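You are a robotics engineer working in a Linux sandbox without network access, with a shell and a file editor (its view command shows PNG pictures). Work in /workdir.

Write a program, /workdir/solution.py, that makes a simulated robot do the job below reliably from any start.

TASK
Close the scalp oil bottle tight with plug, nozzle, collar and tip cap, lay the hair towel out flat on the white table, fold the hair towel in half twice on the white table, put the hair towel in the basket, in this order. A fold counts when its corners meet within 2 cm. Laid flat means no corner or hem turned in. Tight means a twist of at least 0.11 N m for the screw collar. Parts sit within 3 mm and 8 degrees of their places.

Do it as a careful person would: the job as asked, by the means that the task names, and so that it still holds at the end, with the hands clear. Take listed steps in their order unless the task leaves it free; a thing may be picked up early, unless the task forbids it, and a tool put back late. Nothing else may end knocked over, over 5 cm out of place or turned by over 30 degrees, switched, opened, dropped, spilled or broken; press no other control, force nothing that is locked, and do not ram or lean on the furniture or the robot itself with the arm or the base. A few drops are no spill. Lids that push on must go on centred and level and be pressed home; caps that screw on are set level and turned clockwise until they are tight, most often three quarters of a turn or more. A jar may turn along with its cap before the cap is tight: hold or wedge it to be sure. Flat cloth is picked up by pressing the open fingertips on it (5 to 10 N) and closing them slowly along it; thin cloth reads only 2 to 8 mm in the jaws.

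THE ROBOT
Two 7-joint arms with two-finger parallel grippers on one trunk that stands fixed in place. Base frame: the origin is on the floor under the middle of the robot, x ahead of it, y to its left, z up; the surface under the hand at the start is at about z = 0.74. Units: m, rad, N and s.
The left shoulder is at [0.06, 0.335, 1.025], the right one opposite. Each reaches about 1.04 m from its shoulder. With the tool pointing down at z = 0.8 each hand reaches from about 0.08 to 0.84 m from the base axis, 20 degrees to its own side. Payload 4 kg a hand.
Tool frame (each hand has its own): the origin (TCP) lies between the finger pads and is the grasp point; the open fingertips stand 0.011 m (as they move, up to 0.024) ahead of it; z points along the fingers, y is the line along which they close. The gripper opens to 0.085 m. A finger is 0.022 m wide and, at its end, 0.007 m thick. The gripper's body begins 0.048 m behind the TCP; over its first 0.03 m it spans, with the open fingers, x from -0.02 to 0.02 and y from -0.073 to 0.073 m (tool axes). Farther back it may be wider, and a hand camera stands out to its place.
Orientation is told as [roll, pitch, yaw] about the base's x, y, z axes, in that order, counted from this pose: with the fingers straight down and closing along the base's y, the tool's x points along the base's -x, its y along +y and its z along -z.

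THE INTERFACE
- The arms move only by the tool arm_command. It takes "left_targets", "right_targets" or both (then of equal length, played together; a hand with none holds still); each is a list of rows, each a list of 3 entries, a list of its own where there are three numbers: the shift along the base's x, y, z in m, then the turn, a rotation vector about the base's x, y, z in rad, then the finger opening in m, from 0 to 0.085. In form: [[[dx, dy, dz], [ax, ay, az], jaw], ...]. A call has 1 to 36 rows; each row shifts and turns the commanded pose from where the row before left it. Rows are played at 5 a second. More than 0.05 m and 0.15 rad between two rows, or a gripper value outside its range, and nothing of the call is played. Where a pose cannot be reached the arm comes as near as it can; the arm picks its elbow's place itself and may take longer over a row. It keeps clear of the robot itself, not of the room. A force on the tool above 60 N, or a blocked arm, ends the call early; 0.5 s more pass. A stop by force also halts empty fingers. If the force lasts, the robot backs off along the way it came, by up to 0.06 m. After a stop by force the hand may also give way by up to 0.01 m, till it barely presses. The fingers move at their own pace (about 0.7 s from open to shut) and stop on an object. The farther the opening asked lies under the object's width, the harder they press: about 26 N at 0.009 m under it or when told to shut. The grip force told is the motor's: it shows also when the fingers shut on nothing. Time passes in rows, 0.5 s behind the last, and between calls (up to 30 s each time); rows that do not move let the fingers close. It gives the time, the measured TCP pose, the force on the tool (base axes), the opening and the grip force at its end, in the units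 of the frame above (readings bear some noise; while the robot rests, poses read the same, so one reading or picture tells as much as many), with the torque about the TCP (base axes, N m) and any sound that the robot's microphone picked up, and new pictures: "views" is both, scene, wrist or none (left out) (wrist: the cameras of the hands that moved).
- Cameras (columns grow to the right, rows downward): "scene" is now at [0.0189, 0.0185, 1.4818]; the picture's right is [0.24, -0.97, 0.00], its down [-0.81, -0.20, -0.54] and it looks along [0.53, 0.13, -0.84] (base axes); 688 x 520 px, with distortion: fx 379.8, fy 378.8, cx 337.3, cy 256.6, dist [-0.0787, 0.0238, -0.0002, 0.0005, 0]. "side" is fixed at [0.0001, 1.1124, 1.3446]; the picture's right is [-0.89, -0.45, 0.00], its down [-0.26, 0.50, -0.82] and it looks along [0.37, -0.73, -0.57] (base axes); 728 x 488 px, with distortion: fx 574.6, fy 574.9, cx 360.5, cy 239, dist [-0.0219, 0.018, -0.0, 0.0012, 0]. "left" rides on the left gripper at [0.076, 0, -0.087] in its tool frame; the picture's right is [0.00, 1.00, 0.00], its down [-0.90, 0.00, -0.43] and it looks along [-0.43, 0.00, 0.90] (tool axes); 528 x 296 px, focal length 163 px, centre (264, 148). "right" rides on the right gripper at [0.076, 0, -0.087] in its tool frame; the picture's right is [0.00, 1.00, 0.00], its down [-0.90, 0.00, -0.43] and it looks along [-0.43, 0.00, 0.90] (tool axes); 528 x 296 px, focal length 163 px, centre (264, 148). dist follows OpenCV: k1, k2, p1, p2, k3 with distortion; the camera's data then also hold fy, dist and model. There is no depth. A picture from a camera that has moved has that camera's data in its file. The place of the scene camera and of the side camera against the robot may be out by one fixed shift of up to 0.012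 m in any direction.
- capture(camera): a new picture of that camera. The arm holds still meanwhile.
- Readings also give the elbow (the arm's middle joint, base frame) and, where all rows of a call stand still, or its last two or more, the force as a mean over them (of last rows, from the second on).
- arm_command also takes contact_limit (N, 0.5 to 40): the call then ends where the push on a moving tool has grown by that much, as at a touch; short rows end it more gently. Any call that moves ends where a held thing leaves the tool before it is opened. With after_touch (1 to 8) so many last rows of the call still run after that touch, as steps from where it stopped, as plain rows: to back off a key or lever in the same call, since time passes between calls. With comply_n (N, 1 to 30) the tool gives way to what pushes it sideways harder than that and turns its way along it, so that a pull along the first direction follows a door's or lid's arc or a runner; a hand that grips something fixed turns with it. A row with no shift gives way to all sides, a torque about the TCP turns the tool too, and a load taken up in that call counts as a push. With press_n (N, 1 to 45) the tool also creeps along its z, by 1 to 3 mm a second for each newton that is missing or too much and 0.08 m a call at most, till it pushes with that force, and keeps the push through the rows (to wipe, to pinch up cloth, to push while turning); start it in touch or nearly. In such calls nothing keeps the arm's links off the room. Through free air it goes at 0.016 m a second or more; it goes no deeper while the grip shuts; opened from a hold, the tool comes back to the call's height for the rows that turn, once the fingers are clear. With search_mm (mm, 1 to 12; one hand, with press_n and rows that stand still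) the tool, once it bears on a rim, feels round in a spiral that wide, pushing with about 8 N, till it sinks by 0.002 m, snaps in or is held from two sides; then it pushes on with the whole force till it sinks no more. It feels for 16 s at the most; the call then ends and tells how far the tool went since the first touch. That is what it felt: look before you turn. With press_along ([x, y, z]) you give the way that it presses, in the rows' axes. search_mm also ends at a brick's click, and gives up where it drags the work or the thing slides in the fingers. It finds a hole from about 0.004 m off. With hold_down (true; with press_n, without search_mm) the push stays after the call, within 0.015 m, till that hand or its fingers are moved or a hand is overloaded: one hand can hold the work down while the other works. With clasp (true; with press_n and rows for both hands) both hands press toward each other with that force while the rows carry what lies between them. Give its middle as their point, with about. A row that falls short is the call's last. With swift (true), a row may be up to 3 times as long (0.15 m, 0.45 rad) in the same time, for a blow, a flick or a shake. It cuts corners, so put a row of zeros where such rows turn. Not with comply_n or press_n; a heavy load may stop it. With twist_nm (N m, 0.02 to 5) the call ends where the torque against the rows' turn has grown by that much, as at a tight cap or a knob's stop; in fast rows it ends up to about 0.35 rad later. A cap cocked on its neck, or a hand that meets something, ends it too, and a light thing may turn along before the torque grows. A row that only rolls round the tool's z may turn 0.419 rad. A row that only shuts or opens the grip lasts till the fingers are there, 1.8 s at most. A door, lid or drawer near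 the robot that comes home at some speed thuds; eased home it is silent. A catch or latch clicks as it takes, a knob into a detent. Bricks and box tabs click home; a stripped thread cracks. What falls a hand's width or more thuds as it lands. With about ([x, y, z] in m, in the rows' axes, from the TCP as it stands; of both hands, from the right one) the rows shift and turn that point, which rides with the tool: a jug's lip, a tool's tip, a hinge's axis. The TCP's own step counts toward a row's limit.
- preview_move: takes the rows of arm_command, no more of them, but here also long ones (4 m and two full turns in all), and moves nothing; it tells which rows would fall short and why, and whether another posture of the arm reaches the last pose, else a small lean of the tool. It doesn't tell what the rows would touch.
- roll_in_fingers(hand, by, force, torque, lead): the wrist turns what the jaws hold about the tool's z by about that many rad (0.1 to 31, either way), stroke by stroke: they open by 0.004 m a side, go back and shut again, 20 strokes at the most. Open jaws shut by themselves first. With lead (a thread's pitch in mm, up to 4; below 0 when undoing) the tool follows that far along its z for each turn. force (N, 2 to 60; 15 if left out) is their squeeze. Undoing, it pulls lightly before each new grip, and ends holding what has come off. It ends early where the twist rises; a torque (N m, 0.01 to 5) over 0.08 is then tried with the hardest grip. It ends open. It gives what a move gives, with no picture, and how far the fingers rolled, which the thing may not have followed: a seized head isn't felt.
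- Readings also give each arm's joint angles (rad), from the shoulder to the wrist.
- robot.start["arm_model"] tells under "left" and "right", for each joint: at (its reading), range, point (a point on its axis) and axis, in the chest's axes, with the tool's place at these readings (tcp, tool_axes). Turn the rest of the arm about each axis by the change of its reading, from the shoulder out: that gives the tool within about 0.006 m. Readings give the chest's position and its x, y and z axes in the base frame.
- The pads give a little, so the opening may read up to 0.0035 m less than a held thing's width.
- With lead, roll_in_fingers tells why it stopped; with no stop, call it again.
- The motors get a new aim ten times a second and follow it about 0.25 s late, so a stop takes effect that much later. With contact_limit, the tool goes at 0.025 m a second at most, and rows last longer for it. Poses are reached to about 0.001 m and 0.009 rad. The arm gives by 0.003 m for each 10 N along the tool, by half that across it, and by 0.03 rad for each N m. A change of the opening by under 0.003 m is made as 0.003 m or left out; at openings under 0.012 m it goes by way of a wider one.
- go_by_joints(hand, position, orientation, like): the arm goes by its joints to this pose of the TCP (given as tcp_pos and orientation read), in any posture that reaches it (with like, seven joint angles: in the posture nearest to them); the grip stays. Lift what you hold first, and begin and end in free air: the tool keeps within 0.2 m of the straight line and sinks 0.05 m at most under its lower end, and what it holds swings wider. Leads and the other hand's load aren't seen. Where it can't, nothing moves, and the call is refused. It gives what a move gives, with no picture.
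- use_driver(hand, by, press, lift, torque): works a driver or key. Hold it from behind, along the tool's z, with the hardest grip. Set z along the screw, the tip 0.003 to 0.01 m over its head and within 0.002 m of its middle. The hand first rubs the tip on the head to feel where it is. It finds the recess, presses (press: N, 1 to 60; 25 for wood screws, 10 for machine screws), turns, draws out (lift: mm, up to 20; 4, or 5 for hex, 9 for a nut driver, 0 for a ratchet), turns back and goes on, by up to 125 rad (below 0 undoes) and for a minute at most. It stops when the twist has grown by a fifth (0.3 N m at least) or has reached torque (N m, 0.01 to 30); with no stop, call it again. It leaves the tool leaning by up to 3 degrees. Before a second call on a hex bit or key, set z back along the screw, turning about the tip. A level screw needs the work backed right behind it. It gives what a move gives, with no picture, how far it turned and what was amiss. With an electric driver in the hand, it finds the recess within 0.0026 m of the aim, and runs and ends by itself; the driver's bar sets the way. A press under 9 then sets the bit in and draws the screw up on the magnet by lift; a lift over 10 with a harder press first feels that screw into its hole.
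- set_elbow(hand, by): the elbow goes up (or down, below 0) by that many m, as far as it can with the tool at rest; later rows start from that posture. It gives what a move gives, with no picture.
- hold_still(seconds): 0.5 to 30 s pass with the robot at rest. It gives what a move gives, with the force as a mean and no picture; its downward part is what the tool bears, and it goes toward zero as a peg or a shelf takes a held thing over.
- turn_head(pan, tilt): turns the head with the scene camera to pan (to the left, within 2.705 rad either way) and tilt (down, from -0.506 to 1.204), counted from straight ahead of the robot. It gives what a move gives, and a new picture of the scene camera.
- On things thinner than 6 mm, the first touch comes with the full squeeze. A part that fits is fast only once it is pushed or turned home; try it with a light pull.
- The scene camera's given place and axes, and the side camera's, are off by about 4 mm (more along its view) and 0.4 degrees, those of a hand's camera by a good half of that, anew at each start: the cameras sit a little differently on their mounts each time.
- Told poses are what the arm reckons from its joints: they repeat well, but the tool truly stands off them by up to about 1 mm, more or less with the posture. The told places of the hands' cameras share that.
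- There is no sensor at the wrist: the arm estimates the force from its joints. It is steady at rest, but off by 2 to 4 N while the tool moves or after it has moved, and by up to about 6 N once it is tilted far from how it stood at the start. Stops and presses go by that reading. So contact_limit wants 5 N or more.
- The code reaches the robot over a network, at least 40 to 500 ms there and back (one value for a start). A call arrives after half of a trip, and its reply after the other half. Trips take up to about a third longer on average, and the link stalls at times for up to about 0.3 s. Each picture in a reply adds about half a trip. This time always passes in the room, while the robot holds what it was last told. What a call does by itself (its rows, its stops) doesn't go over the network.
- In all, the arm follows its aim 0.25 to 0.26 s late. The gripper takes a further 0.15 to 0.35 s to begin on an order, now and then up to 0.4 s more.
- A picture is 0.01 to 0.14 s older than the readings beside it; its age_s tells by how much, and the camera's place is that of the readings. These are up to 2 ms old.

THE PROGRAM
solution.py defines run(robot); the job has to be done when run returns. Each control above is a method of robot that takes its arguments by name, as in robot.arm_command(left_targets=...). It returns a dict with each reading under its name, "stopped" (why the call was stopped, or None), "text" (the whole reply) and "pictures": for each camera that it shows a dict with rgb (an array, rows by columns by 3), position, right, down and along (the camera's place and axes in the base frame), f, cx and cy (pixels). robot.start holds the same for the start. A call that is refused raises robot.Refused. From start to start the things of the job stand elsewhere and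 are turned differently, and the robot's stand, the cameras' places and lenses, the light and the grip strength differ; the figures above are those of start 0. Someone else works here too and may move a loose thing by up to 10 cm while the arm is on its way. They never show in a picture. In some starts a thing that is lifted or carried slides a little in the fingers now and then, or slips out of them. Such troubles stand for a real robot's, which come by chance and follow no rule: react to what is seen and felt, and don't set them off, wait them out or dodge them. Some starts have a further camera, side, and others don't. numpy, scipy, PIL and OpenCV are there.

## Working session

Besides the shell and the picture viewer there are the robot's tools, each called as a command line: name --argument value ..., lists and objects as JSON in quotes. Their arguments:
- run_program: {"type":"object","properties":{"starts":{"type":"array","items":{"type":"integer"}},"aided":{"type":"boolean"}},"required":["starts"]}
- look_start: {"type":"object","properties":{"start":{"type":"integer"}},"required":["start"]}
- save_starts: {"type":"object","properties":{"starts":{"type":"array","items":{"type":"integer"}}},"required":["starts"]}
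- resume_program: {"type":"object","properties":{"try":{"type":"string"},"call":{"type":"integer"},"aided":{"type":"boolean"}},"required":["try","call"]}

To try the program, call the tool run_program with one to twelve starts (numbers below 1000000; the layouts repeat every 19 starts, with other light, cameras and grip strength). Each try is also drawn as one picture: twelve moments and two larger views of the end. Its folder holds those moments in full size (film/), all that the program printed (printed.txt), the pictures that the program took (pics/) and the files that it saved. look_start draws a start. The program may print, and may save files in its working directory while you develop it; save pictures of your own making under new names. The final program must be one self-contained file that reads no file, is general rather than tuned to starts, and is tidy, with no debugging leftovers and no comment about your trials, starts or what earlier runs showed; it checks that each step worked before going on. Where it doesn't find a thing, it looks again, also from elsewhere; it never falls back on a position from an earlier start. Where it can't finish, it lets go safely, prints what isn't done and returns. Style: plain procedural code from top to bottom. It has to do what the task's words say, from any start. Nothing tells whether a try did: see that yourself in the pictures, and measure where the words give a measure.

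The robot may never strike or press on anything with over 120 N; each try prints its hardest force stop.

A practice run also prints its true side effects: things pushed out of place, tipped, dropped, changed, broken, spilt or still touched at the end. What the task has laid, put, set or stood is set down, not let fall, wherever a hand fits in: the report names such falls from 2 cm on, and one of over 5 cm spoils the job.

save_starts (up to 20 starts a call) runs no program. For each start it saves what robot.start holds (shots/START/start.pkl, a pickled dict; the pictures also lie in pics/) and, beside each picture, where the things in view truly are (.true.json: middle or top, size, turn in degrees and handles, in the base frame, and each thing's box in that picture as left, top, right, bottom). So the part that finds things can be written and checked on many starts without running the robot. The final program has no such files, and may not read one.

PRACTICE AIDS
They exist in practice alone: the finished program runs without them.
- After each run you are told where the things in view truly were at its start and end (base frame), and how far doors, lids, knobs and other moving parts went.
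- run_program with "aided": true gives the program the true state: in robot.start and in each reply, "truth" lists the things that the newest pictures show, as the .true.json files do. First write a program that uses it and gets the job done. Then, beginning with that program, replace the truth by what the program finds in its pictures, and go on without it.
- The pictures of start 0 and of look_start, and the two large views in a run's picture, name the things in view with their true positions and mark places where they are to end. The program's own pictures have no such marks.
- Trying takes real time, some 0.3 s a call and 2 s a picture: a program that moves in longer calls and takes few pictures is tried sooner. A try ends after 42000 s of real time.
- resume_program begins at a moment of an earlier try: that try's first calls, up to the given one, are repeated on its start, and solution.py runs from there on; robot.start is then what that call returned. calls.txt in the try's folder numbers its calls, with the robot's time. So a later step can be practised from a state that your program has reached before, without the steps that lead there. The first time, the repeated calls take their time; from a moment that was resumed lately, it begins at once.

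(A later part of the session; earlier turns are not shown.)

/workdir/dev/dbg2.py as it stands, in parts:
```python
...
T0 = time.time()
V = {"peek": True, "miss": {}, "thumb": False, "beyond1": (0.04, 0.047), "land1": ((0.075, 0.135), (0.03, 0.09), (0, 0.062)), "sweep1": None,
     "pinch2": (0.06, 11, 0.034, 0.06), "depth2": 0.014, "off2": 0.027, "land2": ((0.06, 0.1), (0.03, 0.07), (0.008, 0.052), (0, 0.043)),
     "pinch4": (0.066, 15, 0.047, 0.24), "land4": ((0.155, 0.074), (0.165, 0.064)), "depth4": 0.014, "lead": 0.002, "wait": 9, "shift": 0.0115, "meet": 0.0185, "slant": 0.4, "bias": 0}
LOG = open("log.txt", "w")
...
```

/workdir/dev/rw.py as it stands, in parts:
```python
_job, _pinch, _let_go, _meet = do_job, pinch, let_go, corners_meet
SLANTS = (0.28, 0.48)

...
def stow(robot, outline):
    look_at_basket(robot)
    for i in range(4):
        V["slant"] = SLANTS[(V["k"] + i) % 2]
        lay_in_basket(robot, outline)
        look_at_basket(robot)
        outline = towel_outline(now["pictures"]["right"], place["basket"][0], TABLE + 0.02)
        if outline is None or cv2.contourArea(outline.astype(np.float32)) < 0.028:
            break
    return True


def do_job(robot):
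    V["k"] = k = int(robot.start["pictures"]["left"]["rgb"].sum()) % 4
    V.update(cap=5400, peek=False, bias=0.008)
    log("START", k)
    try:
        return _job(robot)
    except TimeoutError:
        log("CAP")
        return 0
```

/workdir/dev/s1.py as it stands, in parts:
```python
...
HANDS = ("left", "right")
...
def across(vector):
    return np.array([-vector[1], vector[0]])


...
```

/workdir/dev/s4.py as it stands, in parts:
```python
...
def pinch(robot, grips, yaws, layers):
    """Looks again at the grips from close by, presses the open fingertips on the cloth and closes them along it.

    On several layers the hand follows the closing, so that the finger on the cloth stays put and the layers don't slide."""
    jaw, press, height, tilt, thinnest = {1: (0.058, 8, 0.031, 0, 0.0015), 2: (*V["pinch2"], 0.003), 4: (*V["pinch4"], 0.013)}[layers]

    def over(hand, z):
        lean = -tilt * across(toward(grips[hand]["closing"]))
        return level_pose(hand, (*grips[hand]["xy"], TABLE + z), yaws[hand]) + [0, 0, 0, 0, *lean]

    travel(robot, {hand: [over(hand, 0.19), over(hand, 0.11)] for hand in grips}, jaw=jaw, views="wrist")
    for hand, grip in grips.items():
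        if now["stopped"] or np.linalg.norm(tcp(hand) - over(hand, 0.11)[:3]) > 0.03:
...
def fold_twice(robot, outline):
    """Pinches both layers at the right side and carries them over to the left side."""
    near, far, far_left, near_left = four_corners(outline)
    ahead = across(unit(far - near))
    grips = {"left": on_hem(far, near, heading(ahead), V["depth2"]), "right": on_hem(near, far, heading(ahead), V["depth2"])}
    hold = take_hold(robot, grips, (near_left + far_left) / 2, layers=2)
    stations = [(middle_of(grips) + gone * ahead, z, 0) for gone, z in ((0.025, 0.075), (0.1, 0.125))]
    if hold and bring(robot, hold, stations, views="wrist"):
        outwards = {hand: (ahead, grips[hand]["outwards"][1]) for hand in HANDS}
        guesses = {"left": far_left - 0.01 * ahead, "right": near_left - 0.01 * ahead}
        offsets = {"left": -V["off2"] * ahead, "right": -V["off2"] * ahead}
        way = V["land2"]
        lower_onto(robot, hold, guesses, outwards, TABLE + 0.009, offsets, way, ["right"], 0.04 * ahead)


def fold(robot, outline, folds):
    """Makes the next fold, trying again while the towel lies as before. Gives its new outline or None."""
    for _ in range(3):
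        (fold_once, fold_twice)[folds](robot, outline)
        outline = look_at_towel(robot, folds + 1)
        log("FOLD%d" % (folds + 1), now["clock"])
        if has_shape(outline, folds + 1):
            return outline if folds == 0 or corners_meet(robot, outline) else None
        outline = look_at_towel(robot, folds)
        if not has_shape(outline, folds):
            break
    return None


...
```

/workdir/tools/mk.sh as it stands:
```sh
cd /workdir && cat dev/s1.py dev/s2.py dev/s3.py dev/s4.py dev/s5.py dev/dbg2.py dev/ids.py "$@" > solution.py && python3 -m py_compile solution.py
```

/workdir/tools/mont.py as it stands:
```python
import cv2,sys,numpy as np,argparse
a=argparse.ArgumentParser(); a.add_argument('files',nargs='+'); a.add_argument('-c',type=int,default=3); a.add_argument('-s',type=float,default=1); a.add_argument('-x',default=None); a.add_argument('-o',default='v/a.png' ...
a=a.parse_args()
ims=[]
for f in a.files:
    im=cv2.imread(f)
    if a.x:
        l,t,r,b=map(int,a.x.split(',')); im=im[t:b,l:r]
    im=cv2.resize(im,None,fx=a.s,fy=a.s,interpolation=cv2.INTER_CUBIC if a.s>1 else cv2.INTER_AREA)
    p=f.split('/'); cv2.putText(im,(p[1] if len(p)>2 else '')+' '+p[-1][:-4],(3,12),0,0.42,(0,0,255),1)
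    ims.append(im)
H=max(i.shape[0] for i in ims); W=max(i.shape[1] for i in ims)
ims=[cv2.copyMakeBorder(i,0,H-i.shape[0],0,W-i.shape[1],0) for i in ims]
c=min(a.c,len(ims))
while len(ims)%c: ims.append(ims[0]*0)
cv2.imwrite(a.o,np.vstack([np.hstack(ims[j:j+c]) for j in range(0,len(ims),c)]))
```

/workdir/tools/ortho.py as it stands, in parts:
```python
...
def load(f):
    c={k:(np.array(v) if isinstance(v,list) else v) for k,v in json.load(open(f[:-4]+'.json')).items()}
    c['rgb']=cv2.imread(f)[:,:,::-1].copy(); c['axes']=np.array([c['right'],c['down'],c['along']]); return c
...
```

```bash
cd /workdir && for s in 99 100 105 109 110 101 106; do echo $s; grep -B3 -m1 "PINCHED S" runs/057_start$s/log.txt | grep -v "^ *dish" | cut -c1-230; done; grep -h SHORT runs/057_start*/log.txt | cut -c1-200 | head -20
```

```text
99
   gaps [ 1.   4.  -0.5  0. ] [349.5 335.2]
pinched t 291.1 r 2495 r [0.3908, 0.3043, 0.7718, -2.0262, -0.1, -0.2272] F [-2.0, -0.8, 15.2] w 0.0112 38.4
   PINCHED S48 tcp [391.0, 304.0, 772.0] w 0.0112 291.1 [[387, 312, 785], [395, 315, 760], [392, 303, 742], [388, 305, 792]] 0.25 top 0.792
100
   gaps [ 0.5  0.5  1.  -1. ] [407.9 399.6]
pinched t 287.7 r 2494 r [0.4523, 0.3538, 0.7717, -2.0549, 0.1178, -0.3337] F [0.2, -2.1, 15.5] w 0.0148 38.6
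   PINCHED S28 tcp [452.0, 354.0, 772.0] w 0.0148 287.7 [[463, 380, 748], [458, 374, 744], [454, 367, 742], [445, 367, 799]] 0.24 top 0.799
105
   gaps [ 1.   5.   1.  -0.5] [365.6 347.8]
pinched t 260.8 r 2375 r [0.405, 0.3151, 0.7709, -2.0182, -0.0647, -0.2493] F [1.3, -1.3, 14.6] w 0.0128 36.5
   PINCHED S48 tcp [405.0, 315.0, 771.0] w 0.0128 260.8 [[406, 325, 761], [410, 327, 753], [405, 314, 746], [406, 331, 792]] 0.24 top 0.792
109
   gaps [-2.5  2.5  0.  -0.5] [448.3 347.7]
pinched t 258.5 r 2308 r [0.4961, 0.3001, 0.7728, -2.0884, 0.0456, -0.3057] F [-0.7, -3.8, 14.9] w 0.0099 37.9
   PINCHED S28 tcp [496.0, 300.0, 773.0] w 0.0099 258.5 [[494, 335, 788], [498, 328, 745], [504, 321, 743], [500, 322, 786]] 0.24 top 0.797
110
   gaps [ 3.   2.   0.  -0.5] [371.9 400.6]
pinched t 270.1 r 2419 r [0.4143, 0.3741, 0.7721, -1.9937, 0.0929, -0.313] F [-3.1, 2.1, 16.6] w 0.0103 43.1
   PINCHED S48 tcp [414.0, 374.0, 772.0] w 0.0103 270.1 [[417, 398, 789], [418, 384, 759], [418, 374, 748], [416, 382, 789]] 0.25 top 0.789
101
   gaps [-2.   3.   0.5  0. ] [361.6 291.9]
pinched t 270.0 r 2476 r [0.4026, 0.2581, 0.7711, -2.0577, -0.1067, -0.2297] F [0.7, -2.5, 16.9] w 0.0108 40.8
   PINCHED S48 tcp [403.0, 258.0, 771.0] w 0.0108 270.0 [[399, 266, 789], [406, 267, 760], [402, 254, 746], [403, 266, 796]] 0.25 top 0.796
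106
   gaps [ 1.5  3.5  0.  -0.5] [354.6 197.2]
pinched t 249.4 r 2211 r [0.3951, 0.1651, 0.772, -2.0475, -0.1039, -0.2277] F [-0.1, -2.2, 14.1] w 0.0124 27.1
   PINCHED S48 tcp [395.0, 165.0, 772.0] w 0.0124 249.4 [[395, 181, 786], [400, 175, 753], [394, 160, 747], [398, 173, 786]] 0.25 top 0.786
SHORT 77.9 left [0.811, 0.378, 0.795, -3.098, 0.007, -0.12] [-0.001, 0.002, -0.007, 0.005, 0.001, 0.007] [-0.072, 1.299, -0.012, 0.407, 0.012, 1.323, 0.017]
SHORT 77.9 right [0.406, 0.138, 0.795, -2.876, 0.0, -0.0] [-0.001, -0.002, -0.006, 0.007, -0.012, 0.008] [1.168, 0.935, 0.459, 1.314, -0.435, 1.004, -0.361]
SHORT 159.9 left [0.812, 0.316, 0.795, -3.164, -0.009, -0.36] [-0.001, 0.002, -0.006, -0.0, 0.001, 0.006] [-0.375, 1.401, -1.344, 0.977, 1.499, 1.182, -0.595]
SHORT 159.9 right [0.413, 0.324, 0.795, -2.9, 0.088, -0.047] [-0.002, -0.0, -0.006, 0.005, 0.001, 0.009] [1.155, 1.278, 0.419, 0.473, -0.424, 1.333, -0.717]
SHORT 248.4 left [0.605, 0.125, 0.795, -3.143, -0.0, -0.0] [-0.002, 0.002, -0.007, -0.0, 0.0, 0.009] [0.246, 0.918, -0.209, 1.3, 0.201, 0.951, -0.494]
SHORT 248.4 right [0.435, 0.122, 0.795, 0.005, 0.0, -0.0] [-0.003, -0.003, -0.008, -0.007, -0.009, 0.005] [0.785, 0.925, -0.18, 1.285, 0.178, 0.956, 2.142]
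SHORT 289.6 right [0.441, 0.347, 0.795, -2.055, 0.192, -0.107] [-0.001, -0.003, -0.015, 0.007, -0.013, 0.009] [1.1, 1.274, 0.208, 0.503, -0.218, 1.171, 0.099]
SHORT 331.1 right [0.494, -0.052, 0.88, -2.158, 0.0, -0.0] [-0.004, 0.001, -0.011, -0.003, -0.007, 0.004] [0.66, 0.656, 0.141, 1.524, -0.101, 0.977, 0.49]
SHORT 348.3 right [0.498, -0.07, 0.795, -2.02, 0.0, -0.0] [-0.001, -0.0, -0.008, 0.002, -0.008, 0.006] [0.531, 0.778, -0.009, 1.604, 0.016, 0.77, 0.574]
SHORT 387.4 right [0.488, -0.046, 0.881, -2.087, 0.0, -0.0] [-0.004, -0.0, -0.014, 0.005, -0.011, 0.009] [0.536, 0.661, -0.087, 1.525, 0.072, 0.97, 0.414]
SHORT 72.3 left [0.765, 0.271, 0.795, -2.398, -0.0, -0.0] [-0.003, 0.001, -0.008, 0.002, -0.001, 0.009] [0.105, 1.241, 0.113, 0.536, -0.112, 1.377, -0.791]
SHORT 133.5 left [0.37, 0.212, 0.877, -1.575, -0.0, -0.0] [-0.003, 0.006, -0.002, 0.001, 0.016, 0.014] [0.585, 0.318, 0.288, 2.135, -0.119, 0.723, -1.787]
SHORT 133.5 right [0.383, -0.007, 0.878, -2.201, 0.0, -0.0] [0.001, -0.006, -0.002, -0.005, -0.009, 0.011] [1.031, 0.552, 0.386, 1.737, -0.251, 0.916, 0.394]
SHORT 155.0 right [0.363, 0.221, 0.795, -3.15, 0.0, -0.0] [-0.001, -0.001, -0.006, 0.0, -0.002, 0.009] [1.29, 1.038, 0.525, 1.091, -0.504, 1.138, -0.782]
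SHORT 235.5 left [0.554, 0.021, 0.795, -3.166, -0.0, -0.0] [-0.002, 0.001, -0.008, -0.0, 0.006, 0.002] [0.496, 0.911, -0.12, 1.307, 0.122, 0.935, -0.618]
SHORT 235.5 right [0.381, 0.024, 0.795, -0.031, 0.0, -0.0] [-0.002, -0.001, -0.007, -0.0, -0.007, 0.011] [0.838, 0.726, 0.01, 1.726, -0.016, 0.702, 2.29]
SHORT 275.0 right [0.403, 0.258, 0.876, -2.052, 0.0, -0.0] [-0.004, -0.001, -0.017, 0.0, -0.009, 0.018] [1.14, 1.094, 0.358, 0.654, -0.33, 1.443, 0.169]
SHORT 163.3 left [0.713, 0.224, 0.795, -3.243, -0.01, -0.059] [-0.003, 0.002, -0.006, 0.0, 0.007, 0.005] [0.188, 1.033, 0.07, 1.005, -0.065, 1.051, -0.023]
SHORT 251.7 left [0.494, 0.019, 0.795, -3.152, -0.0, -0.0] [-0.001, 0.004, -0.007, -0.002, 0.009, 0.001] [0.508, 0.826, -0.187, 1.515, 0.195, 0.827, -0.757]
SHORT 251.7 right [0.323, 0.021, 0.795, -0.014, 0.0, -0.0] [-0.002, -0.002, -0.006, -0.002, -0.003, 0.005] [0.895, 0.661, -0.044, 1.873, 0.044, 0.614, 2.159]
```

```bash
cd /workdir && python3 - <<'E'
import json,glob
for s in range(19):
    T={t['name']:t for f in glob.glob(f'shots/{s}/pics/*.true.json') for t in json.load(open(f))['things']}
    print(s,T['basket']['centre'][:2],end='; ')
E
d=runs/057_start104; python3 tools/mont.py $d/pics/112_right.png $d/pics/115_right.png $d/pics/116_right.png $d/pics/117_right.png $d/pics/121_right.png $d/pics/122_right.png $d/pics/125_right.png $d/pics/126_right.png $d/pics/127_right.png -c 3
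```

```text
0 [0.495, -0.188]; 1 [0.495, -0.288]; 2 [0.445, -0.138]; 3 [0.495, -0.238]; 4 [0.495, -0.138]; 5 [0.545, -0.088]; 6 [0.495, -0.188]; 7 [0.445, -0.188]; 8 [0.495, -0.238]; 9 [0.495, -0.238]; 10 [0.495, -0.138]; 11 [0.495, -0.288]; 12 [0.486, -0.233]; 13 [0.484, -0.136]; 14 [0.595, -0.138]; 15 [0.495, -0.088]; 16 [0.495, -0.188]; 17 [0.595, -0.138]; 18 [0.495, -0.238]; 
```

View /workdir/v/a.png

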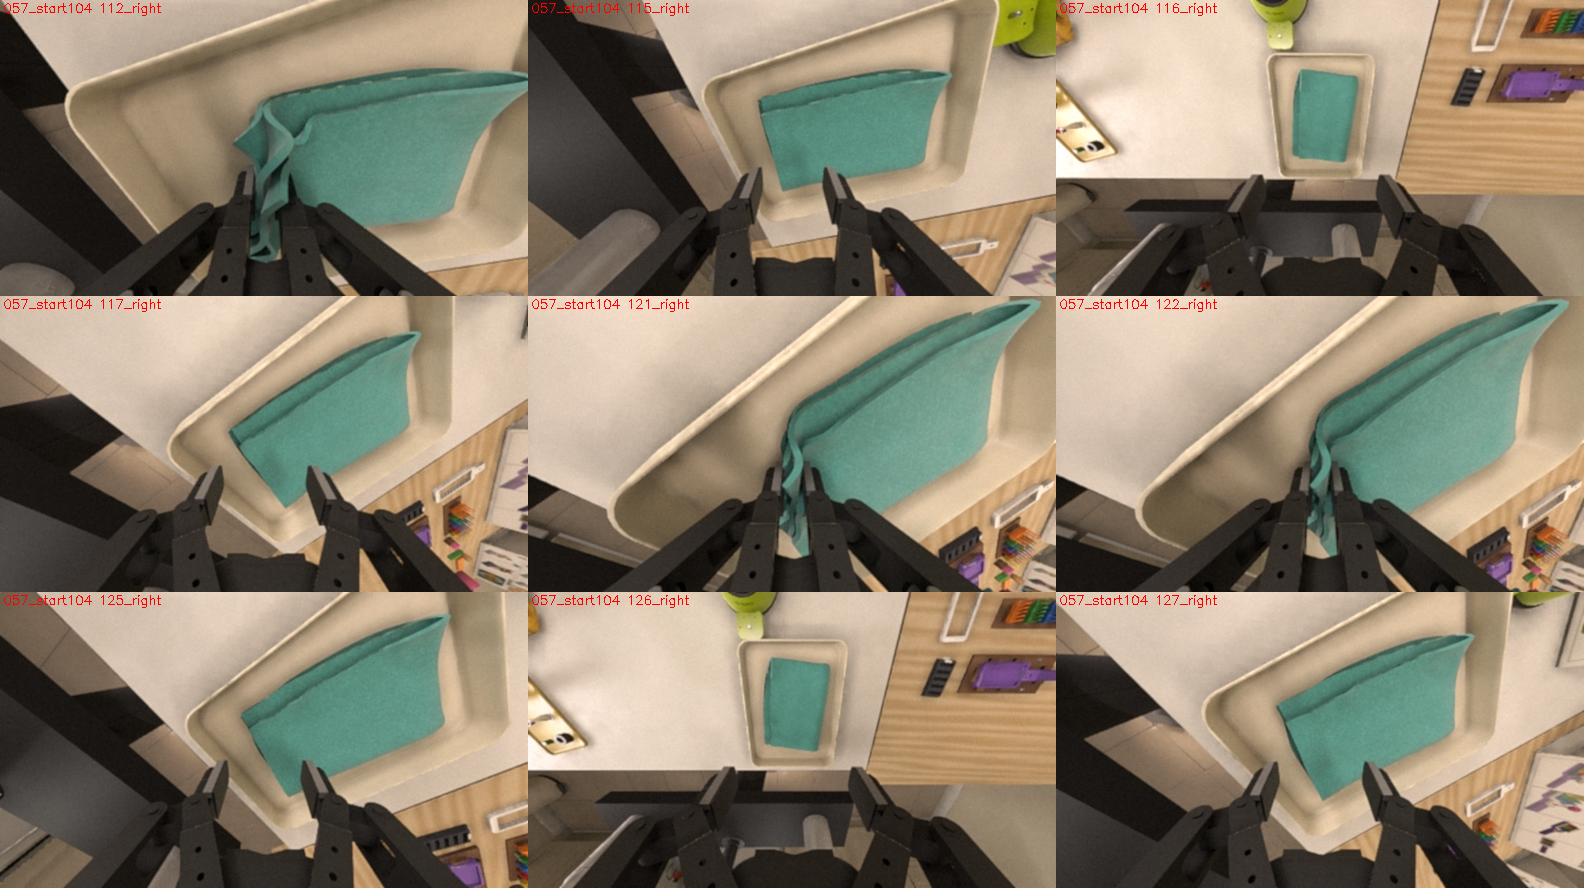

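```bash
cd /workdir && python3 - <<'E'
s=open('dev/s4.py').read()
s=s.replace('4: (*V["pinch4"], 0.013)','4: (*V["pinch4"], 0.008)')
s=s.replace('''offsets = {"left": -V["off2"] * ahead, "right": -V["off2"] * ahead}''','''offsets = dict.fromkeys(HANDS, -V["off2"] * ahead + V["back2"] * across(ahead))''')
open('dev/s4.py','w').write(s)
s=open('dev/dbg2.py').read()
s=s.replace('"bias": 0','"bias": 0, "back2": 0.003').replace('"beyond1": (0.04, 0.047)','"beyond1": (0.037, 0.047)').replace('"depth4": 0.014','"depth4": 0.018')
open('dev/dbg2.py','w').write(s)
s=open('dev/rw.py').read()
s=s.replace('SLANTS = (0.28, 0.48)','SLANTS = (0.37, 0.48)').replace('cap=5400','cap=4200').replace('range(4)','range(3)')
open('dev/rw.py','w').write(s)
E
sh tools/mk.sh dev/rw.py && python3 tools/mock2.py 052 57 | tail -3; grep AIM /tmp/mock/log.txt
```

```text
The job is done.
246.6
AIM [0.393  0.1472] 0.03
AIM [0.4586 0.2622] -0.038
```

run_program --starts '[111,112,113,114,115,116,117,118,119,120,121,122]' --aided true

```text
start 111: the program ran to its end; ended at 332 s after 113 calls; force stops 0; side effects: none; picture: runs/058_start111/film.png
truly, at the start (base frame, m): scalp oil bottle middle [0.516, 0.475, 0.794], turned -85.0 degrees; nozzle middle [0.449, 0.439, 0.763], turned -85.0 degrees; drip plug middle [0.444, 0.497, 0.753], turned -85.0 degrees; screw collar middle [0.387, 0.436, 0.753], turned -85.0 degrees; tip cap middle [0.384, 0.491, 0.752], turned -85.0 degrees; hair towel middle [0.529, 0.164, 0.766], its own corners [[0.596, 0.236, 0.743], [0.527, 0.178, 0.743], [0.398, 0.239, 0.743], [0.573, 0.116, 0.783]], 20% lying open; white table top [0.665, 0.172, 0.74], turned 90.0 degrees; towel basket top [0.495, -0.188, 0.744], turned -90.0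 degrees; small yellow tray middle [0.456, 0.47, 0.745], turned -85.0 degrees; basket middle [0.495, -0.188, 0.762], turned -90.0 degrees; mini blender base middle [0.739, -0.103, 0.782], turned -90.0 degrees
truly, at the end (base frame, m): scalp oil bottle middle [0.516, 0.475, 0.794], turned -85.0 degrees; nozzle middle [0.449, 0.439, 0.763], turned -85.0 degrees; drip plug middle [0.444, 0.497, 0.753], turned -85.0 degrees; screw collar middle [0.387, 0.436, 0.753], turned -85.0 degrees; tip cap middle [0.384, 0.491, 0.752], turned -85.0 degrees; hair towel middle [0.509, -0.188, 0.755], its own corners [[0.411, -0.106, 0.758], [0.408, -0.103, 0.75], [0.4, -0.12, 0.747], [0.407, -0.127, 0.764]], 28% lying open; white table top [0.665, 0.172, 0.74], turned 90.0 degrees; towel basket top [0.503, -0.193, 0.744], turned -90.0 degrees; small yellow tray middle [0.456, 0.47, 0.745], turned -85.0 degrees; basket middle [0.503, -0.193, 0.762], turned -90.0 degrees; yellow t-shirt middle [0.722, 0.433, 0.772], its own corners (two of the hem, then the upper outer ends) [[0.801, 0.438, 0.741], [0.729, 0.429, 0.741], [0.673, 0.531, 0.741], [0.777, 0.356, 0.741]], the middle of its top edge [0.638, 0.456, 0.745], 21% lying open; mini blender base middle [0.739, -0.103, 0.782], turned -90.0 degrees
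The job is done.

start 112: the program ran to its end; ended at 358 s after 114 calls; force stops 0; side effects: none; picture: runs/058_start112/film.png
truly, at the start (base frame, m): scalp oil bottle middle [0.613, 0.529, 0.794], turned -92.0 degrees; nozzle middle [0.543, 0.501, 0.763], turned -92.0 degrees; drip plug middle [0.544, 0.559, 0.753], turned -92.0 degrees; screw collar middle [0.481, 0.505, 0.753], turned -92.0 degrees; tip cap middle [0.484, 0.561, 0.752], turned -92.0 degrees; hair towel middle [0.629, 0.214, 0.766], its own corners [[0.696, 0.286, 0.743], [0.627, 0.228, 0.743], [0.498, 0.289, 0.743], [0.673, 0.166, 0.783]], 20% lying open; towel basket top [0.595, -0.138, 0.744], turned -90.0 degrees; small yellow tray middle [0.553, 0.531, 0.745], turned -92.0 degrees; basket middle [0.595, -0.138, 0.762], turned -90.0 degrees
truly, at the end (base frame, m): scalp oil bottle middle [0.613, 0.529, 0.794], turned -92.0 degrees; nozzle middle [0.543, 0.501, 0.763], turned -92.0 degrees; drip plug middle [0.544, 0.559, 0.753], turned -92.0 degrees; screw collar middle [0.481, 0.505, 0.753], turned -92.0 degrees; tip cap middle [0.484, 0.561, 0.752], turned -92.0 degrees; hair towel middle [0.604, -0.147, 0.756], its own corners [[0.507, -0.066, 0.752], [0.512, -0.062, 0.747], [0.494, -0.089, 0.747], [0.507, -0.065, 0.768]], 27% lying open; white table top [0.765, 0.222, 0.74], turned 90.0 degrees; towel basket top [0.606, -0.141, 0.744], turned -89.0 degrees; small yellow tray middle [0.553, 0.531, 0.745], turned -92.0 degrees; basket middle [0.606, -0.141, 0.762], turned -89.0 degrees; mini blender base middle [0.841, -0.053, 0.782], turned -90.0 degrees; yellow t-shirt middle [0.822, 0.483, 0.772], its own corners (two of the hem, then the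 upper outer ends) [[0.901, 0.488, 0.741], [0.829, 0.479, 0.741], [0.773, 0.581, 0.741], [0.877, 0.406, 0.741]], the middle of its top edge [0.738, 0.506, 0.745], 21% lying open
The job is done.

start 113: the program ran to its end; ended at 329 s after 113 calls; force stops 0; side effects: none; picture: runs/058_start113/film.png
truly, at the start (base frame, m): scalp oil bottle middle [0.552, 0.437, 0.794], turned -80.0 degrees; nozzle middle [0.488, 0.395, 0.763], turned -80.0 degrees; drip plug middle [0.478, 0.452, 0.753], turned -80.0 degrees; screw collar middle [0.427, 0.386, 0.753], turned -80.0 degrees; tip cap middle [0.419, 0.441, 0.752], turned -80.0 degrees; hair towel middle [0.529, 0.114, 0.766], its own corners [[0.596, 0.186, 0.743], [0.527, 0.128, 0.743], [0.398, 0.189, 0.743], [0.573, 0.066, 0.783]], 20% lying open; white table top [0.665, 0.122, 0.74], turned 90.0 degrees; towel basket top [0.495, -0.238, 0.744], turned -90.0 degrees; small yellow tray middle [0.493, 0.427, 0.745], turned -80.0 degrees; yellow t-shirt middle [0.722, 0.383, 0.772], its own corners (two of the hem, then the upper outer ends) [[0.801, 0.388, 0.741], [0.729, 0.379, 0.741], [0.673, 0.481, 0.741], [0.777, 0.306, 0.741]], the middle of its top edge [0.638, 0.406, 0.745], 21% lying open; basket middle [0.495, -0.238, 0.762], turned -90.0 degrees
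truly, at the end (base frame, m): scalp oil bottle middle [0.552, 0.437, 0.794], turned -80.0 degrees; nozzle middle [0.488, 0.395, 0.763], turned -80.0 degrees; drip plug middle [0.478, 0.452, 0.753], turned -80.0 degrees; screw collar middle [0.427, 0.386, 0.753], turned -80.0 degrees; tip cap middle [0.419, 0.441, 0.752], turned -80.0 degrees; hair towel middle [0.51, -0.238, 0.756], its own corners [[0.411, -0.158, 0.755], [0.405, -0.16, 0.748], [0.4, -0.174, 0.747], [0.409, -0.174, 0.765]], 27% lying open; white table top [0.665, 0.122, 0.74], turned 90.0 degrees; towel basket top [0.504, -0.241, 0.744], turned -89.0 degrees; small yellow tray middle [0.493, 0.427, 0.745], turned -80.0 degrees; basket middle [0.504, -0.241, 0.762], turned -89.0 degrees; yellow t-shirt middle [0.722, 0.382, 0.771], its own corners (two of the hem, then the upper outer ends) [[0.801, 0.387, 0.741], [0.729, 0.379, 0.741], [0.673, 0.481, 0.741], [0.777, 0.306, 0.741]], the middle of its top edge [0.638, 0.406, 0.745], 20% lying open; mini blender base middle [0.74, -0.153, 0.782], turned -90.0 degrees
The job is done.

start 114: the program ran to its end; ended at 340 s after 114 calls; force stops 0; side effects: none; picture: runs/058_start114/film.png
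truly, at the start (base frame, m): scalp oil bottle middle [0.564, 0.478, 0.794], turned -93.0 degrees; nozzle middle [0.492, 0.452, 0.763], turned -93.0 degrees; drip plug middle [0.496, 0.51, 0.753], turned -93.0 degrees; screw collar middle [0.431, 0.457, 0.753], turned -93.0 degrees; tip cap middle [0.436, 0.513, 0.752], turned -93.0 degrees; hair towel middle [0.529, 0.164, 0.766], its own corners [[0.596, 0.236, 0.743], [0.527, 0.178, 0.743], [0.398, 0.239, 0.743], [0.573, 0.116, 0.783]], 20% lying open; white table top [0.665, 0.172, 0.74], turned 90.0 degrees; towel basket top [0.495, -0.188, 0.744], turned -90.0 degrees; small yellow tray middle [0.504, 0.481, 0.745], turned -93.0 degrees; yellow t-shirt middle [0.722, 0.433, 0.772], its own corners (two of the hem, then the upper outer ends) [[0.801, 0.437, 0.741], [0.729, 0.429, 0.741], [0.673, 0.531, 0.741], [0.777, 0.356, 0.741]], the middle of its top edge [0.638, 0.456, 0.745], 21% lying open; basket middle [0.495, -0.188, 0.762], turned -90.0 degrees
truly, at the end (base frame, m): scalp oil bottle middle [0.564, 0.478, 0.794], turned -93.0 degrees; nozzle middle [0.492, 0.452, 0.763], turned -93.0 degrees; drip plug middle [0.496, 0.51, 0.753], turned -93.0 degrees; screw collar middle [0.431, 0.457, 0.753], turned -93.0 degrees; tip cap middle [0.436, 0.513, 0.752], turned -93.0 degrees; hair towel middle [0.504, -0.19, 0.755], its own corners [[0.404, -0.113, 0.756], [0.399, -0.11, 0.749], [0.397, -0.126, 0.747], [0.401, -0.132, 0.765]], 27% lying open; white table top [0.665, 0.172, 0.74], turned 90.0 degrees; towel basket top [0.505, -0.19, 0.744], turned -90.0 degrees; small yellow tray middle [0.504, 0.481, 0.745], turned -93.0 degrees; basket middle [0.505, -0.19, 0.762], turned -90.0 degrees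; yellow t-shirt middle [0.722, 0.433, 0.772], its own corners (two of the hem, then the upper outer ends) [[0.801, 0.437, 0.741], [0.729, 0.429, 0.741], [0.673, 0.531, 0.741], [0.777, 0.356, 0.741]], the middle of its top edge [0.638, 0.456, 0.745], 21% lying open; mini blender base middle [0.74, -0.103, 0.782], turned -90.0 degrees
The job is done.

start 115: the program ran to its end; ended at 396 s after 122 calls; force stops 0; side effects: none; picture: runs/058_start115/film.png
truly, at the start (base frame, m): scalp oil bottle middle [0.496, 0.366, 0.794], turned -94.0 degrees; nozzle middle [0.424, 0.341, 0.763], turned -94.0 degrees; drip plug middle [0.428, 0.399, 0.753], turned -94.0 degrees; screw collar middle [0.362, 0.348, 0.753], turned -94.0 degrees; tip cap middle [0.368, 0.403, 0.752], turned -94.0 degrees; hair towel middle [0.529, 0.064, 0.766], its own corners [[0.596, 0.136, 0.743], [0.527, 0.078, 0.743], [0.398, 0.139, 0.743], [0.573, 0.016, 0.783]], 20% lying open; white table top [0.665, 0.072, 0.74], turned 90.0 degrees; towel basket top [0.495, -0.288, 0.744], turned -90.0 degrees; small yellow tray middle [0.436, 0.371, 0.745], turned -94.0 degrees; yellow t-shirt middle [0.722, 0.333, 0.772], its own corners (two of the hem, then the upper outer ends) [[0.801, 0.337, 0.741], [0.729, 0.329, 0.741], [0.673, 0.431, 0.741], [0.777, 0.256, 0.741]], the middle of its top edge [0.638, 0.356, 0.745], 21% lying open
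truly, at the end (base frame, m): scalp oil bottle middle [0.496, 0.366, 0.794], turned -94.0 degrees; nozzle middle [0.424, 0.341, 0.763], turned -94.0 degrees; drip plug middle [0.428, 0.399, 0.753], turned -94.0 degrees; screw collar middle [0.362, 0.348, 0.753], turned -94.0 degrees; tip cap middle [0.368, 0.403, 0.752], turned -94.0 degrees; hair towel middle [0.525, -0.302, 0.756], its own corners [[0.427, -0.228, 0.758], [0.427, -0.22, 0.752], [0.425, -0.233, 0.747], [0.427, -0.24, 0.765]], 27% lying open; white table top [0.665, 0.072, 0.74], turned 90.0 degrees; towel basket top [0.504, -0.291, 0.744], turned -90.0 degrees; basket middle [0.504, -0.291, 0.762], turned -90.0 degrees; small yellow tray middle [0.436, 0.371, 0.745], turned -94.0 degrees; mini blender base middle [0.74, -0.203, 0.782], turned -90.0 degrees; yellow t-shirt middle [0.722, 0.333, 0.772], its own corners (two of the hem, then the upper outer ends) [[0.801, 0.337, 0.741], [0.729, 0.329, 0.741], [0.673, 0.431, 0.741], [0.777, 0.256, 0.741]], the middle of its top edge [0.638, 0.356, 0.745], 21% lying open; brush cushion middle [0.583, -0.647, 0.746], turned -5.0 degrees
Not done: close the bottle, lay the towel out flat, fold it twice, put it in the basket.

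start 116: the program ran to its end; ended at 347 s after 114 calls; force stops 0; side effects: towel basket was pushed out of place; picture: runs/058_start116/film.png
truly, at the start (base frame, m): scalp oil bottle middle [0.469, 0.514, 0.794], turned -94.0 degrees; nozzle middle [0.397, 0.489, 0.763], turned -94.0 degrees; drip plug middle [0.401, 0.547, 0.753], turned -94.0 degrees; screw collar middle [0.336, 0.495, 0.753], turned -94.0 degrees; tip cap middle [0.341, 0.551, 0.752], turned -94.0 degrees; hair towel middle [0.479, 0.214, 0.766], its own corners [[0.546, 0.286, 0.743], [0.477, 0.228, 0.743], [0.348, 0.289, 0.743], [0.523, 0.166, 0.783]], 20% lying open; white table top [0.615, 0.222, 0.74], turned 90.0 degrees; towel basket top [0.445, -0.138, 0.744], turned -90.0 degrees; small yellow tray middle [0.409, 0.518, 0.745], turned -94.0 degrees; yellow t-shirt middle [0.672, 0.483, 0.772], its own corners (two of the hem, then the upper outer ends) [[0.751, 0.487, 0.741], [0.679, 0.479, 0.741], [0.623, 0.581, 0.741], [0.727, 0.406, 0.741]], the middle of its top edge [0.588, 0.506, 0.745], 21% lying open; basket middle [0.445, -0.138, 0.762], turned -90.0 degrees; mini blender base middle [0.689, -0.053, 0.782], turned -90.0 degrees
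truly, at the end (base frame, m): scalp oil bottle middle [0.469, 0.514, 0.794], turned -94.0 degrees; nozzle middle [0.397, 0.489, 0.763], turned -94.0 degrees; drip plug middle [0.401, 0.547, 0.753], turned -94.0 degrees; screw collar middle [0.336, 0.495, 0.753], turned -94.0 degrees; tip cap middle [0.341, 0.551, 0.752], turned -94.0 degrees; hair towel middle [0.38, -0.169, 0.763], its own corners [[0.395, -0.089, 0.788], [0.338, -0.07, 0.806], [0.339, -0.1, 0.757], [0.415, -0.118, 0.776]], 20% lying open; white table top [0.615, 0.222, 0.74], turned 90.0 degrees; towel basket top [0.436, -0.235, 0.744], turned -118.0 degrees; small yellow tray middle [0.409, 0.518, 0.745], turned -94.0 degrees; yellow t-shirt middle [0.672, 0.483, 0.772], its own corners (two of the hem, then the upper outer ends) [[0.751, 0.487, 0.741], [0.679, 0.479, 0.741], [0.623, 0.581, 0.741], [0.727, 0.406, 0.741]], the middle of its top edge [0.588, 0.506, 0.745], 21% lying open; basket middle [0.436, -0.235, 0.762], turned -118.0 degrees
The job is done.

start 117: the program ran to its end; ended at 364 s after 115 calls; force stops 0; side effects: none; picture: runs/058_start117/film.png
truly, at the start (base frame, m): scalp oil bottle middle [0.544, 0.415, 0.794], turned -101.0 degrees; nozzle middle [0.47, 0.398, 0.763], turned -101.0 degrees; drip plug middle [0.48, 0.455, 0.753], turned -101.0 degrees; screw collar middle [0.409, 0.412, 0.753], turned -101.0 degrees; tip cap middle [0.421, 0.466, 0.752], turned -101.0 degrees; hair towel middle [0.529, 0.114, 0.766], its own corners [[0.596, 0.186, 0.743], [0.527, 0.128, 0.743], [0.398, 0.189, 0.743], [0.573, 0.066, 0.783]], 20% lying open; white table top [0.665, 0.122, 0.74], turned 90.0 degrees; towel basket top [0.495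, -0.238, 0.744], turned -90.0 degrees; small yellow tray middle [0.485, 0.426, 0.745], turned -101.0 degrees; yellow t-shirt middle [0.722, 0.383, 0.772], its own corners (two of the hem, then the upper outer ends) [[0.801, 0.388, 0.741], [0.729, 0.379, 0.741], [0.673, 0.481, 0.741], [0.777, 0.306, 0.741]], the middle of its top edge [0.638, 0.406, 0.745], 21% lying open; basket middle [0.495, -0.238, 0.762], turned -90.0 degrees
truly, at the end (base frame, m): scalp oil bottle middle [0.544, 0.415, 0.794], turned -101.0 degrees; nozzle middle [0.47, 0.398, 0.763], turned -101.0 degrees; drip plug middle [0.48, 0.455, 0.753], turned -101.0 degrees; screw collar middle [0.409, 0.412, 0.753], turned -101.0 degrees; tip cap middle [0.421, 0.466, 0.752], turned -101.0 degrees; hair towel middle [0.506, -0.245, 0.756], its own corners [[0.408, -0.166, 0.756], [0.404, -0.163, 0.748], [0.396, -0.18, 0.747], [0.407, -0.183, 0.767]], 28% lying open; white table top [0.665, 0.122, 0.74], turned 90.0 degrees; towel basket top [0.505, -0.242, 0.744], turned -90.0 degrees; small yellow tray middle [0.485, 0.426, 0.745], turned -101.0 degrees; basket middle [0.505, -0.242, 0.762], turned -90.0 degrees; yellow t-shirt middle [0.722, 0.383, 0.772], its own corners (two of the hem, then the upper outer ends) [[0.801, 0.388, 0.741], [0.729, 0.379, 0.741], [0.673, 0.481, 0.741], [0.777, 0.306, 0.741]], the middle of its top edge [0.638, 0.406, 0.745], 21% lying open; mini blender base middle [0.74, -0.153, 0.782], turned -90.0 degrees
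The job is done.

start 118: the program ran to its end; ended at 412 s after 130 calls; force stops 0; side effects: none; picture: runs/058_start118/film.png
truly, at the start (base frame, m): scalp oil bottle middle [0.519, 0.526, 0.794], turned -94.0 degrees; nozzle middle [0.446, 0.501, 0.763], turned -94.0 degrees; drip plug middle [0.451, 0.559, 0.753], turned -94.0 degrees; screw collar middle [0.385, 0.508, 0.753], turned -94.0 degrees; tip cap middle [0.391, 0.564, 0.752], turned -94.0 degrees; hair towel middle [0.529, 0.214, 0.766], its own corners [[0.596, 0.286, 0.743], [0.527, 0.228, 0.743], [0.398, 0.289, 0.743], [0.573, 0.166, 0.783]], 20% lying open; white table top [0.665, 0.222, 0.74], turned 90.0 degrees; towel basket top [0.495, -0.138, 0.744], turned -90.0 degrees; small yellow tray middle [0.459, 0.53, 0.745], turned -94.0 degrees; basket middle [0.495, -0.138, 0.762], turned -90.0 degrees; yellow t-shirt middle [0.722, 0.483, 0.772], its own corners (two of the hem, then the upper outer ends) [[0.801, 0.487, 0.741], [0.729, 0.479, 0.741], [0.673, 0.581, 0.741], [0.777, 0.406, 0.741]], the middle of its top edge [0.638, 0.506, 0.745], 21% lying open
truly, at the end (base frame, m): scalp oil bottle middle [0.519, 0.526, 0.794], turned -94.0 degrees; nozzle middle [0.446, 0.501, 0.763], turned -94.0 degrees; drip plug middle [0.451, 0.559, 0.753], turned -94.0 degrees; screw collar middle [0.385, 0.508, 0.753], turned -94.0 degrees; tip cap middle [0.391, 0.564, 0.752], turned -94.0 degrees; hair towel middle [0.514, -0.142, 0.756], its own corners [[0.416, -0.07, 0.753], [0.419, -0.068, 0.747], [0.426, -0.081, 0.747], [0.413, -0.075, 0.758]], 26% lying open; white table top [0.665, 0.222, 0.74], turned 90.0 degrees; towel basket top [0.504, -0.14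, 0.744], turned -90.0 degrees; basket middle [0.504, -0.14, 0.762], turned -90.0 degrees; small yellow tray middle [0.459, 0.53, 0.745], turned -94.0 degrees; mini blender base middle [0.74, -0.053, 0.782], turned -90.0 degrees; yellow t-shirt middle [0.722, 0.483, 0.772], its own corners (two of the hem, then the upper outer ends) [[0.801, 0.487, 0.741], [0.729, 0.479, 0.741], [0.673, 0.581, 0.741], [0.777, 0.406, 0.741]], the middle of its top edge [0.638, 0.506, 0.745], 21% lying open
Not done: close the bottle, lay the towel out flat, fold it twice, put it in the basket.

start 119: the program ran to its end; ended at 332 s after 113 calls; force stops 0; side effects: none; picture: runs/058_start119/film.png
truly, at the start (base frame, m): scalp oil bottle middle [0.56, 0.626, 0.794], turned -64.0 degrees; nozzle middle [0.51, 0.569, 0.763], turned -64.0 degrees; drip plug middle [0.485, 0.621, 0.753], turned -64.0 degrees; screw collar middle [0.453, 0.544, 0.753], turned -64.0 degrees; tip cap middle [0.431, 0.595, 0.752], turned -64.0 degrees; hair towel middle [0.579, 0.264, 0.766], its own corners [[0.646, 0.336, 0.743], [0.577, 0.278, 0.743], [0.448, 0.339, 0.743], [0.623, 0.216, 0.783]], 20% lying open; white table top [0.715, 0.272, 0.74], turned 90.0 degrees; towel basket top [0.545, -0.088, 0.744], turned -90.0 degrees; small yellow tray middle [0.506, 0.6, 0.745], turned -64.0 degrees; basket middle [0.545, -0.088, 0.762], turned -90.0 degrees; yellow t-shirt middle [0.772, 0.533, 0.772], its own corners (two of the hem, then the upper outer ends) [[0.851, 0.537, 0.741], [0.779, 0.529, 0.741], [0.723, 0.631, 0.741], [0.827, 0.456, 0.741]], the middle of its top edge [0.688, 0.556, 0.745], 21% lying open
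truly, at the end (base frame, m): scalp oil bottle middle [0.56, 0.626, 0.794], turned -64.0 degrees; nozzle middle [0.51, 0.569, 0.763], turned -64.0 degrees; drip plug middle [0.485, 0.621, 0.753], turned -64.0 degrees; screw collar middle [0.453, 0.544, 0.753], turned -64.0 degrees; tip cap middle [0.431, 0.595, 0.752], turned -64.0 degrees; hair towel middle [0.558, -0.092, 0.755], its own corners [[0.456, -0.015, 0.752], [0.449, -0.02, 0.747], [0.443, -0.038, 0.747], [0.456, -0.029, 0.763]], 28% lying open; white table top [0.715, 0.272, 0.74], turned 90.0 degrees; towel basket top [0.554, -0.093, 0.744], turned -90.0 degrees; small yellow tray middle [0.506, 0.6, 0.745], turned -64.0 degrees; basket middle [0.554, -0.093, 0.762], turned -90.0 degrees; mini blender base middle [0.79, -0.003, 0.782], turned -90.0 degrees; yellow t-shirt middle [0.772, 0.533, 0.772], its own corners (two of the hem, then the upper outer ends) [[0.851, 0.537, 0.741], [0.779, 0.529, 0.741], [0.723, 0.631, 0.741], [0.827, 0.456, 0.741]], the middle of its top edge [0.688, 0.556, 0.745], 21% lying open
The job is done.

start 120: the program ran to its end; ended at 373 s after 113 calls; force stops 0; side effects: none; picture: runs/058_start120/film.png
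truly, at the start (base frame, m): scalp oil bottle middle [0.557, 0.481, 0.794], turned -91.0 degrees; nozzle middle [0.487, 0.452, 0.763], turned -91.0 degrees; drip plug middle [0.488, 0.51, 0.753], turned -91.0 degrees; screw collar middle [0.425, 0.455, 0.753], turned -91.0 degrees; tip cap middle [0.428, 0.511, 0.752], turned -91.0 degrees; hair towel middle [0.529, 0.164, 0.766], its own corners [[0.596, 0.236, 0.743], [0.527, 0.178, 0.743], [0.398, 0.239, 0.743], [0.573, 0.116, 0.783]], 20% lying open; white table top [0.665, 0.172, 0.74], turned 90.0 degrees; towel basket top [0.495, -0.188, 0.744], turned -90.0 degrees; small yellow tray middle [0.497, 0.482, 0.745], turned -91.0 degrees; basket middle [0.495, -0.188, 0.762], turned -90.0 degrees; mini blender base middle [0.739, -0.103, 0.782], turned -90.0 degrees
truly, at the end (base frame, m): scalp oil bottle middle [0.557, 0.481, 0.794], turned -91.0 degrees; nozzle middle [0.487, 0.452, 0.763], turned -91.0 degrees; drip plug middle [0.488, 0.51, 0.753], turned -91.0 degrees; screw collar middle [0.425, 0.455, 0.753], turned -91.0 degrees; tip cap middle [0.428, 0.511, 0.752], turned -91.0 degrees; hair towel middle [0.506, -0.183, 0.755], its own corners [[0.405, -0.105, 0.758], [0.397, -0.111, 0.747], [0.393, -0.12, 0.747], [0.404, -0.127, 0.766]], 28% lying open; white table top [0.665, 0.172, 0.74], turned 90.0 degrees; towel basket top [0.504, -0.19, 0.744], turned -90.0 degrees; small yellow tray middle [0.497, 0.482, 0.745], turned -91.0 degrees; basket middle [0.504, -0.19, 0.762], turned -90.0 degrees; yellow t-shirt middle [0.722, 0.433, 0.772], its own corners (two of the hem, then the upper outer ends) [[0.801, 0.437, 0.741], [0.729, 0.429, 0.741], [0.673, 0.531, 0.741], [0.777, 0.356, 0.741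]], the middle of its top edge [0.638, 0.456, 0.745], 21% lying open; mini blender base middle [0.739, -0.103, 0.782], turned -90.0 degrees
The job is done.

start 121: the program ran to its end; ended at 388 s after 112 calls; force stops 0; side effects: none; picture: runs/058_start121/film.png
truly, at the start (base frame, m): scalp oil bottle middle [0.492, 0.481, 0.794], turned -86.0 degrees; nozzle middle [0.424, 0.446, 0.763], turned -86.0 degrees; drip plug middle [0.42, 0.504, 0.753], turned -86.0 degrees; screw collar middle [0.362, 0.443, 0.753], turned -86.0 degrees; tip cap middle [0.36, 0.499, 0.752], turned -86.0 degrees; hair towel middle [0.479, 0.164, 0.766], its own corners [[0.546, 0.236, 0.743], [0.477, 0.178, 0.743], [0.348, 0.239, 0.743], [0.523, 0.116, 0.783]], 20% lying open; white table top [0.615, 0.172, 0.74], turned 90.0 degrees; towel basket top [0.445, -0.188, 0.744], turned -90.0 degrees; small yellow tray middle [0.432, 0.476, 0.745], turned -86.0 degrees; basket middle [0.445, -0.188, 0.762], turned -90.0 degrees; yellow t-shirt middle [0.672, 0.433, 0.772], its own corners (two of the hem, then the upper outer ends) [[0.751, 0.437, 0.741], [0.679, 0.429, 0.741], [0.623, 0.531, 0.741], [0.727, 0.356, 0.741]], the middle of its top edge [0.588, 0.456, 0.745], 21% lying open; mini blender base middle [0.689, -0.103, 0.782], turned -90.0 degrees
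truly, at the end (base frame, m): scalp oil bottle middle [0.492, 0.481, 0.794], turned -86.0 degrees; nozzle middle [0.424, 0.446, 0.763], turned -86.0 degrees; drip plug middle [0.42, 0.504, 0.753], turned -86.0 degrees; screw collar middle [0.362, 0.443, 0.753], turned -86.0 degrees; tip cap middle [0.36, 0.499, 0.752], turned -86.0 degrees; hair towel middle [0.473, -0.195, 0.755], its own corners [[0.376, -0.117, 0.757], [0.374, -0.118, 0.751], [0.371, -0.127, 0.747], [0.373, -0.132, 0.764]], 27% lying open; white table top [0.615, 0.172, 0.74], turned 90.0 degrees; towel basket top [0.453, -0.191, 0.744], turned -90.0 degrees; basket middle [0.453, -0.191, 0.762], turned -90.0 degrees; small yellow tray middle [0.432, 0.476, 0.745], turned -86.0 degrees; mini blender base middle [0.689, -0.103, 0.782], turned -90.0 degrees; yellow t-shirt middle [0.672, 0.433, 0.772], its own corners (two of the hem, then the upper outer ends) [[0.751, 0.437, 0.741], [0.679, 0.429, 0.741], [0.623, 0.531, 0.741], [0.727, 0.356, 0.741]], the middle of its top edge [0.588, 0.456, 0.745], 21% lying open; brush cushion middle [0.534, -0.547, 0.746], turned -5.0 degrees
Not done: close the bottle, lay the towel out flat, fold it twice, put it in the basket.

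start 122: the program ran to its end; ended at 390 s after 114 calls; force stops 0; side effects: none; picture: runs/058_start122/film.png
truly, at the start (base frame, m): scalp oil bottle middle [0.529, 0.418, 0.794], turned -103.0 degrees; nozzle middle [0.454, 0.404, 0.763], turned -103.0 degrees; drip plug middle [0.467, 0.46, 0.753], turned -103.0 degrees; screw collar middle [0.394, 0.419, 0.753], turned -103.0 degrees; tip cap middle [0.408, 0.473, 0.752], turned -103.0 degrees; hair towel middle [0.529, 0.114, 0.766], its own corners [[0.596, 0.186, 0.743], [0.527, 0.128, 0.743], [0.398, 0.189, 0.743], [0.573, 0.066, 0.783]], 20% lying open; white table top [0.665, 0.122, 0.74], turned 90.0 degrees; towel basket top [0.495, -0.238, 0.744], turned -90.0 degrees; small yellow tray middle [0.471, 0.431, 0.745], turned -103.0 degrees; basket middle [0.495, -0.238, 0.762], turned -90.0 degrees; yellow t-shirt middle [0.722, 0.383, 0.772], its own corners (two of the hem, then the upper outer ends) [[0.801, 0.388, 0.741], [0.729, 0.379, 0.741], [0.673, 0.481, 0.741], [0.777, 0.306, 0.741]], the middle of its top edge [0.638, 0.406, 0.745], 21% lying open
truly, at the end (base frame, m): scalp oil bottle middle [0.529, 0.418, 0.794], turned -103.0 degrees; nozzle middle [0.454, 0.404, 0.763], turned -103.0 degrees; drip plug middle [0.467, 0.46, 0.753], turned -103.0 degrees; screw collar middle [0.394, 0.419, 0.753], turned -103.0 degrees; tip cap middle [0.408, 0.473, 0.752], turned -103.0 degrees; hair towel middle [0.502, -0.242, 0.755], its own corners [[0.397, -0.168, 0.759], [0.392, -0.168, 0.747], [0.388, -0.186, 0.747], [0.399, -0.183, 0.766]], 27% lying open; white table top [0.665, 0.122, 0.74], turned 90.0 degrees; towel basket top [0.504, -0.24, 0.744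], turned -90.0 degrees; small yellow tray middle [0.471, 0.431, 0.745], turned -103.0 degrees; basket middle [0.504, -0.24, 0.762], turned -90.0 degrees; yellow t-shirt middle [0.722, 0.383, 0.772], its own corners (two of the hem, then the upper outer ends) [[0.801, 0.388, 0.741], [0.729, 0.379, 0.741], [0.673, 0.481, 0.741], [0.777, 0.306, 0.741]], the middle of its top edge [0.638, 0.406, 0.745], 21% lying open; mini blender base middle [0.74, -0.153, 0.782], turned -90.0 degrees
The job is done.
```

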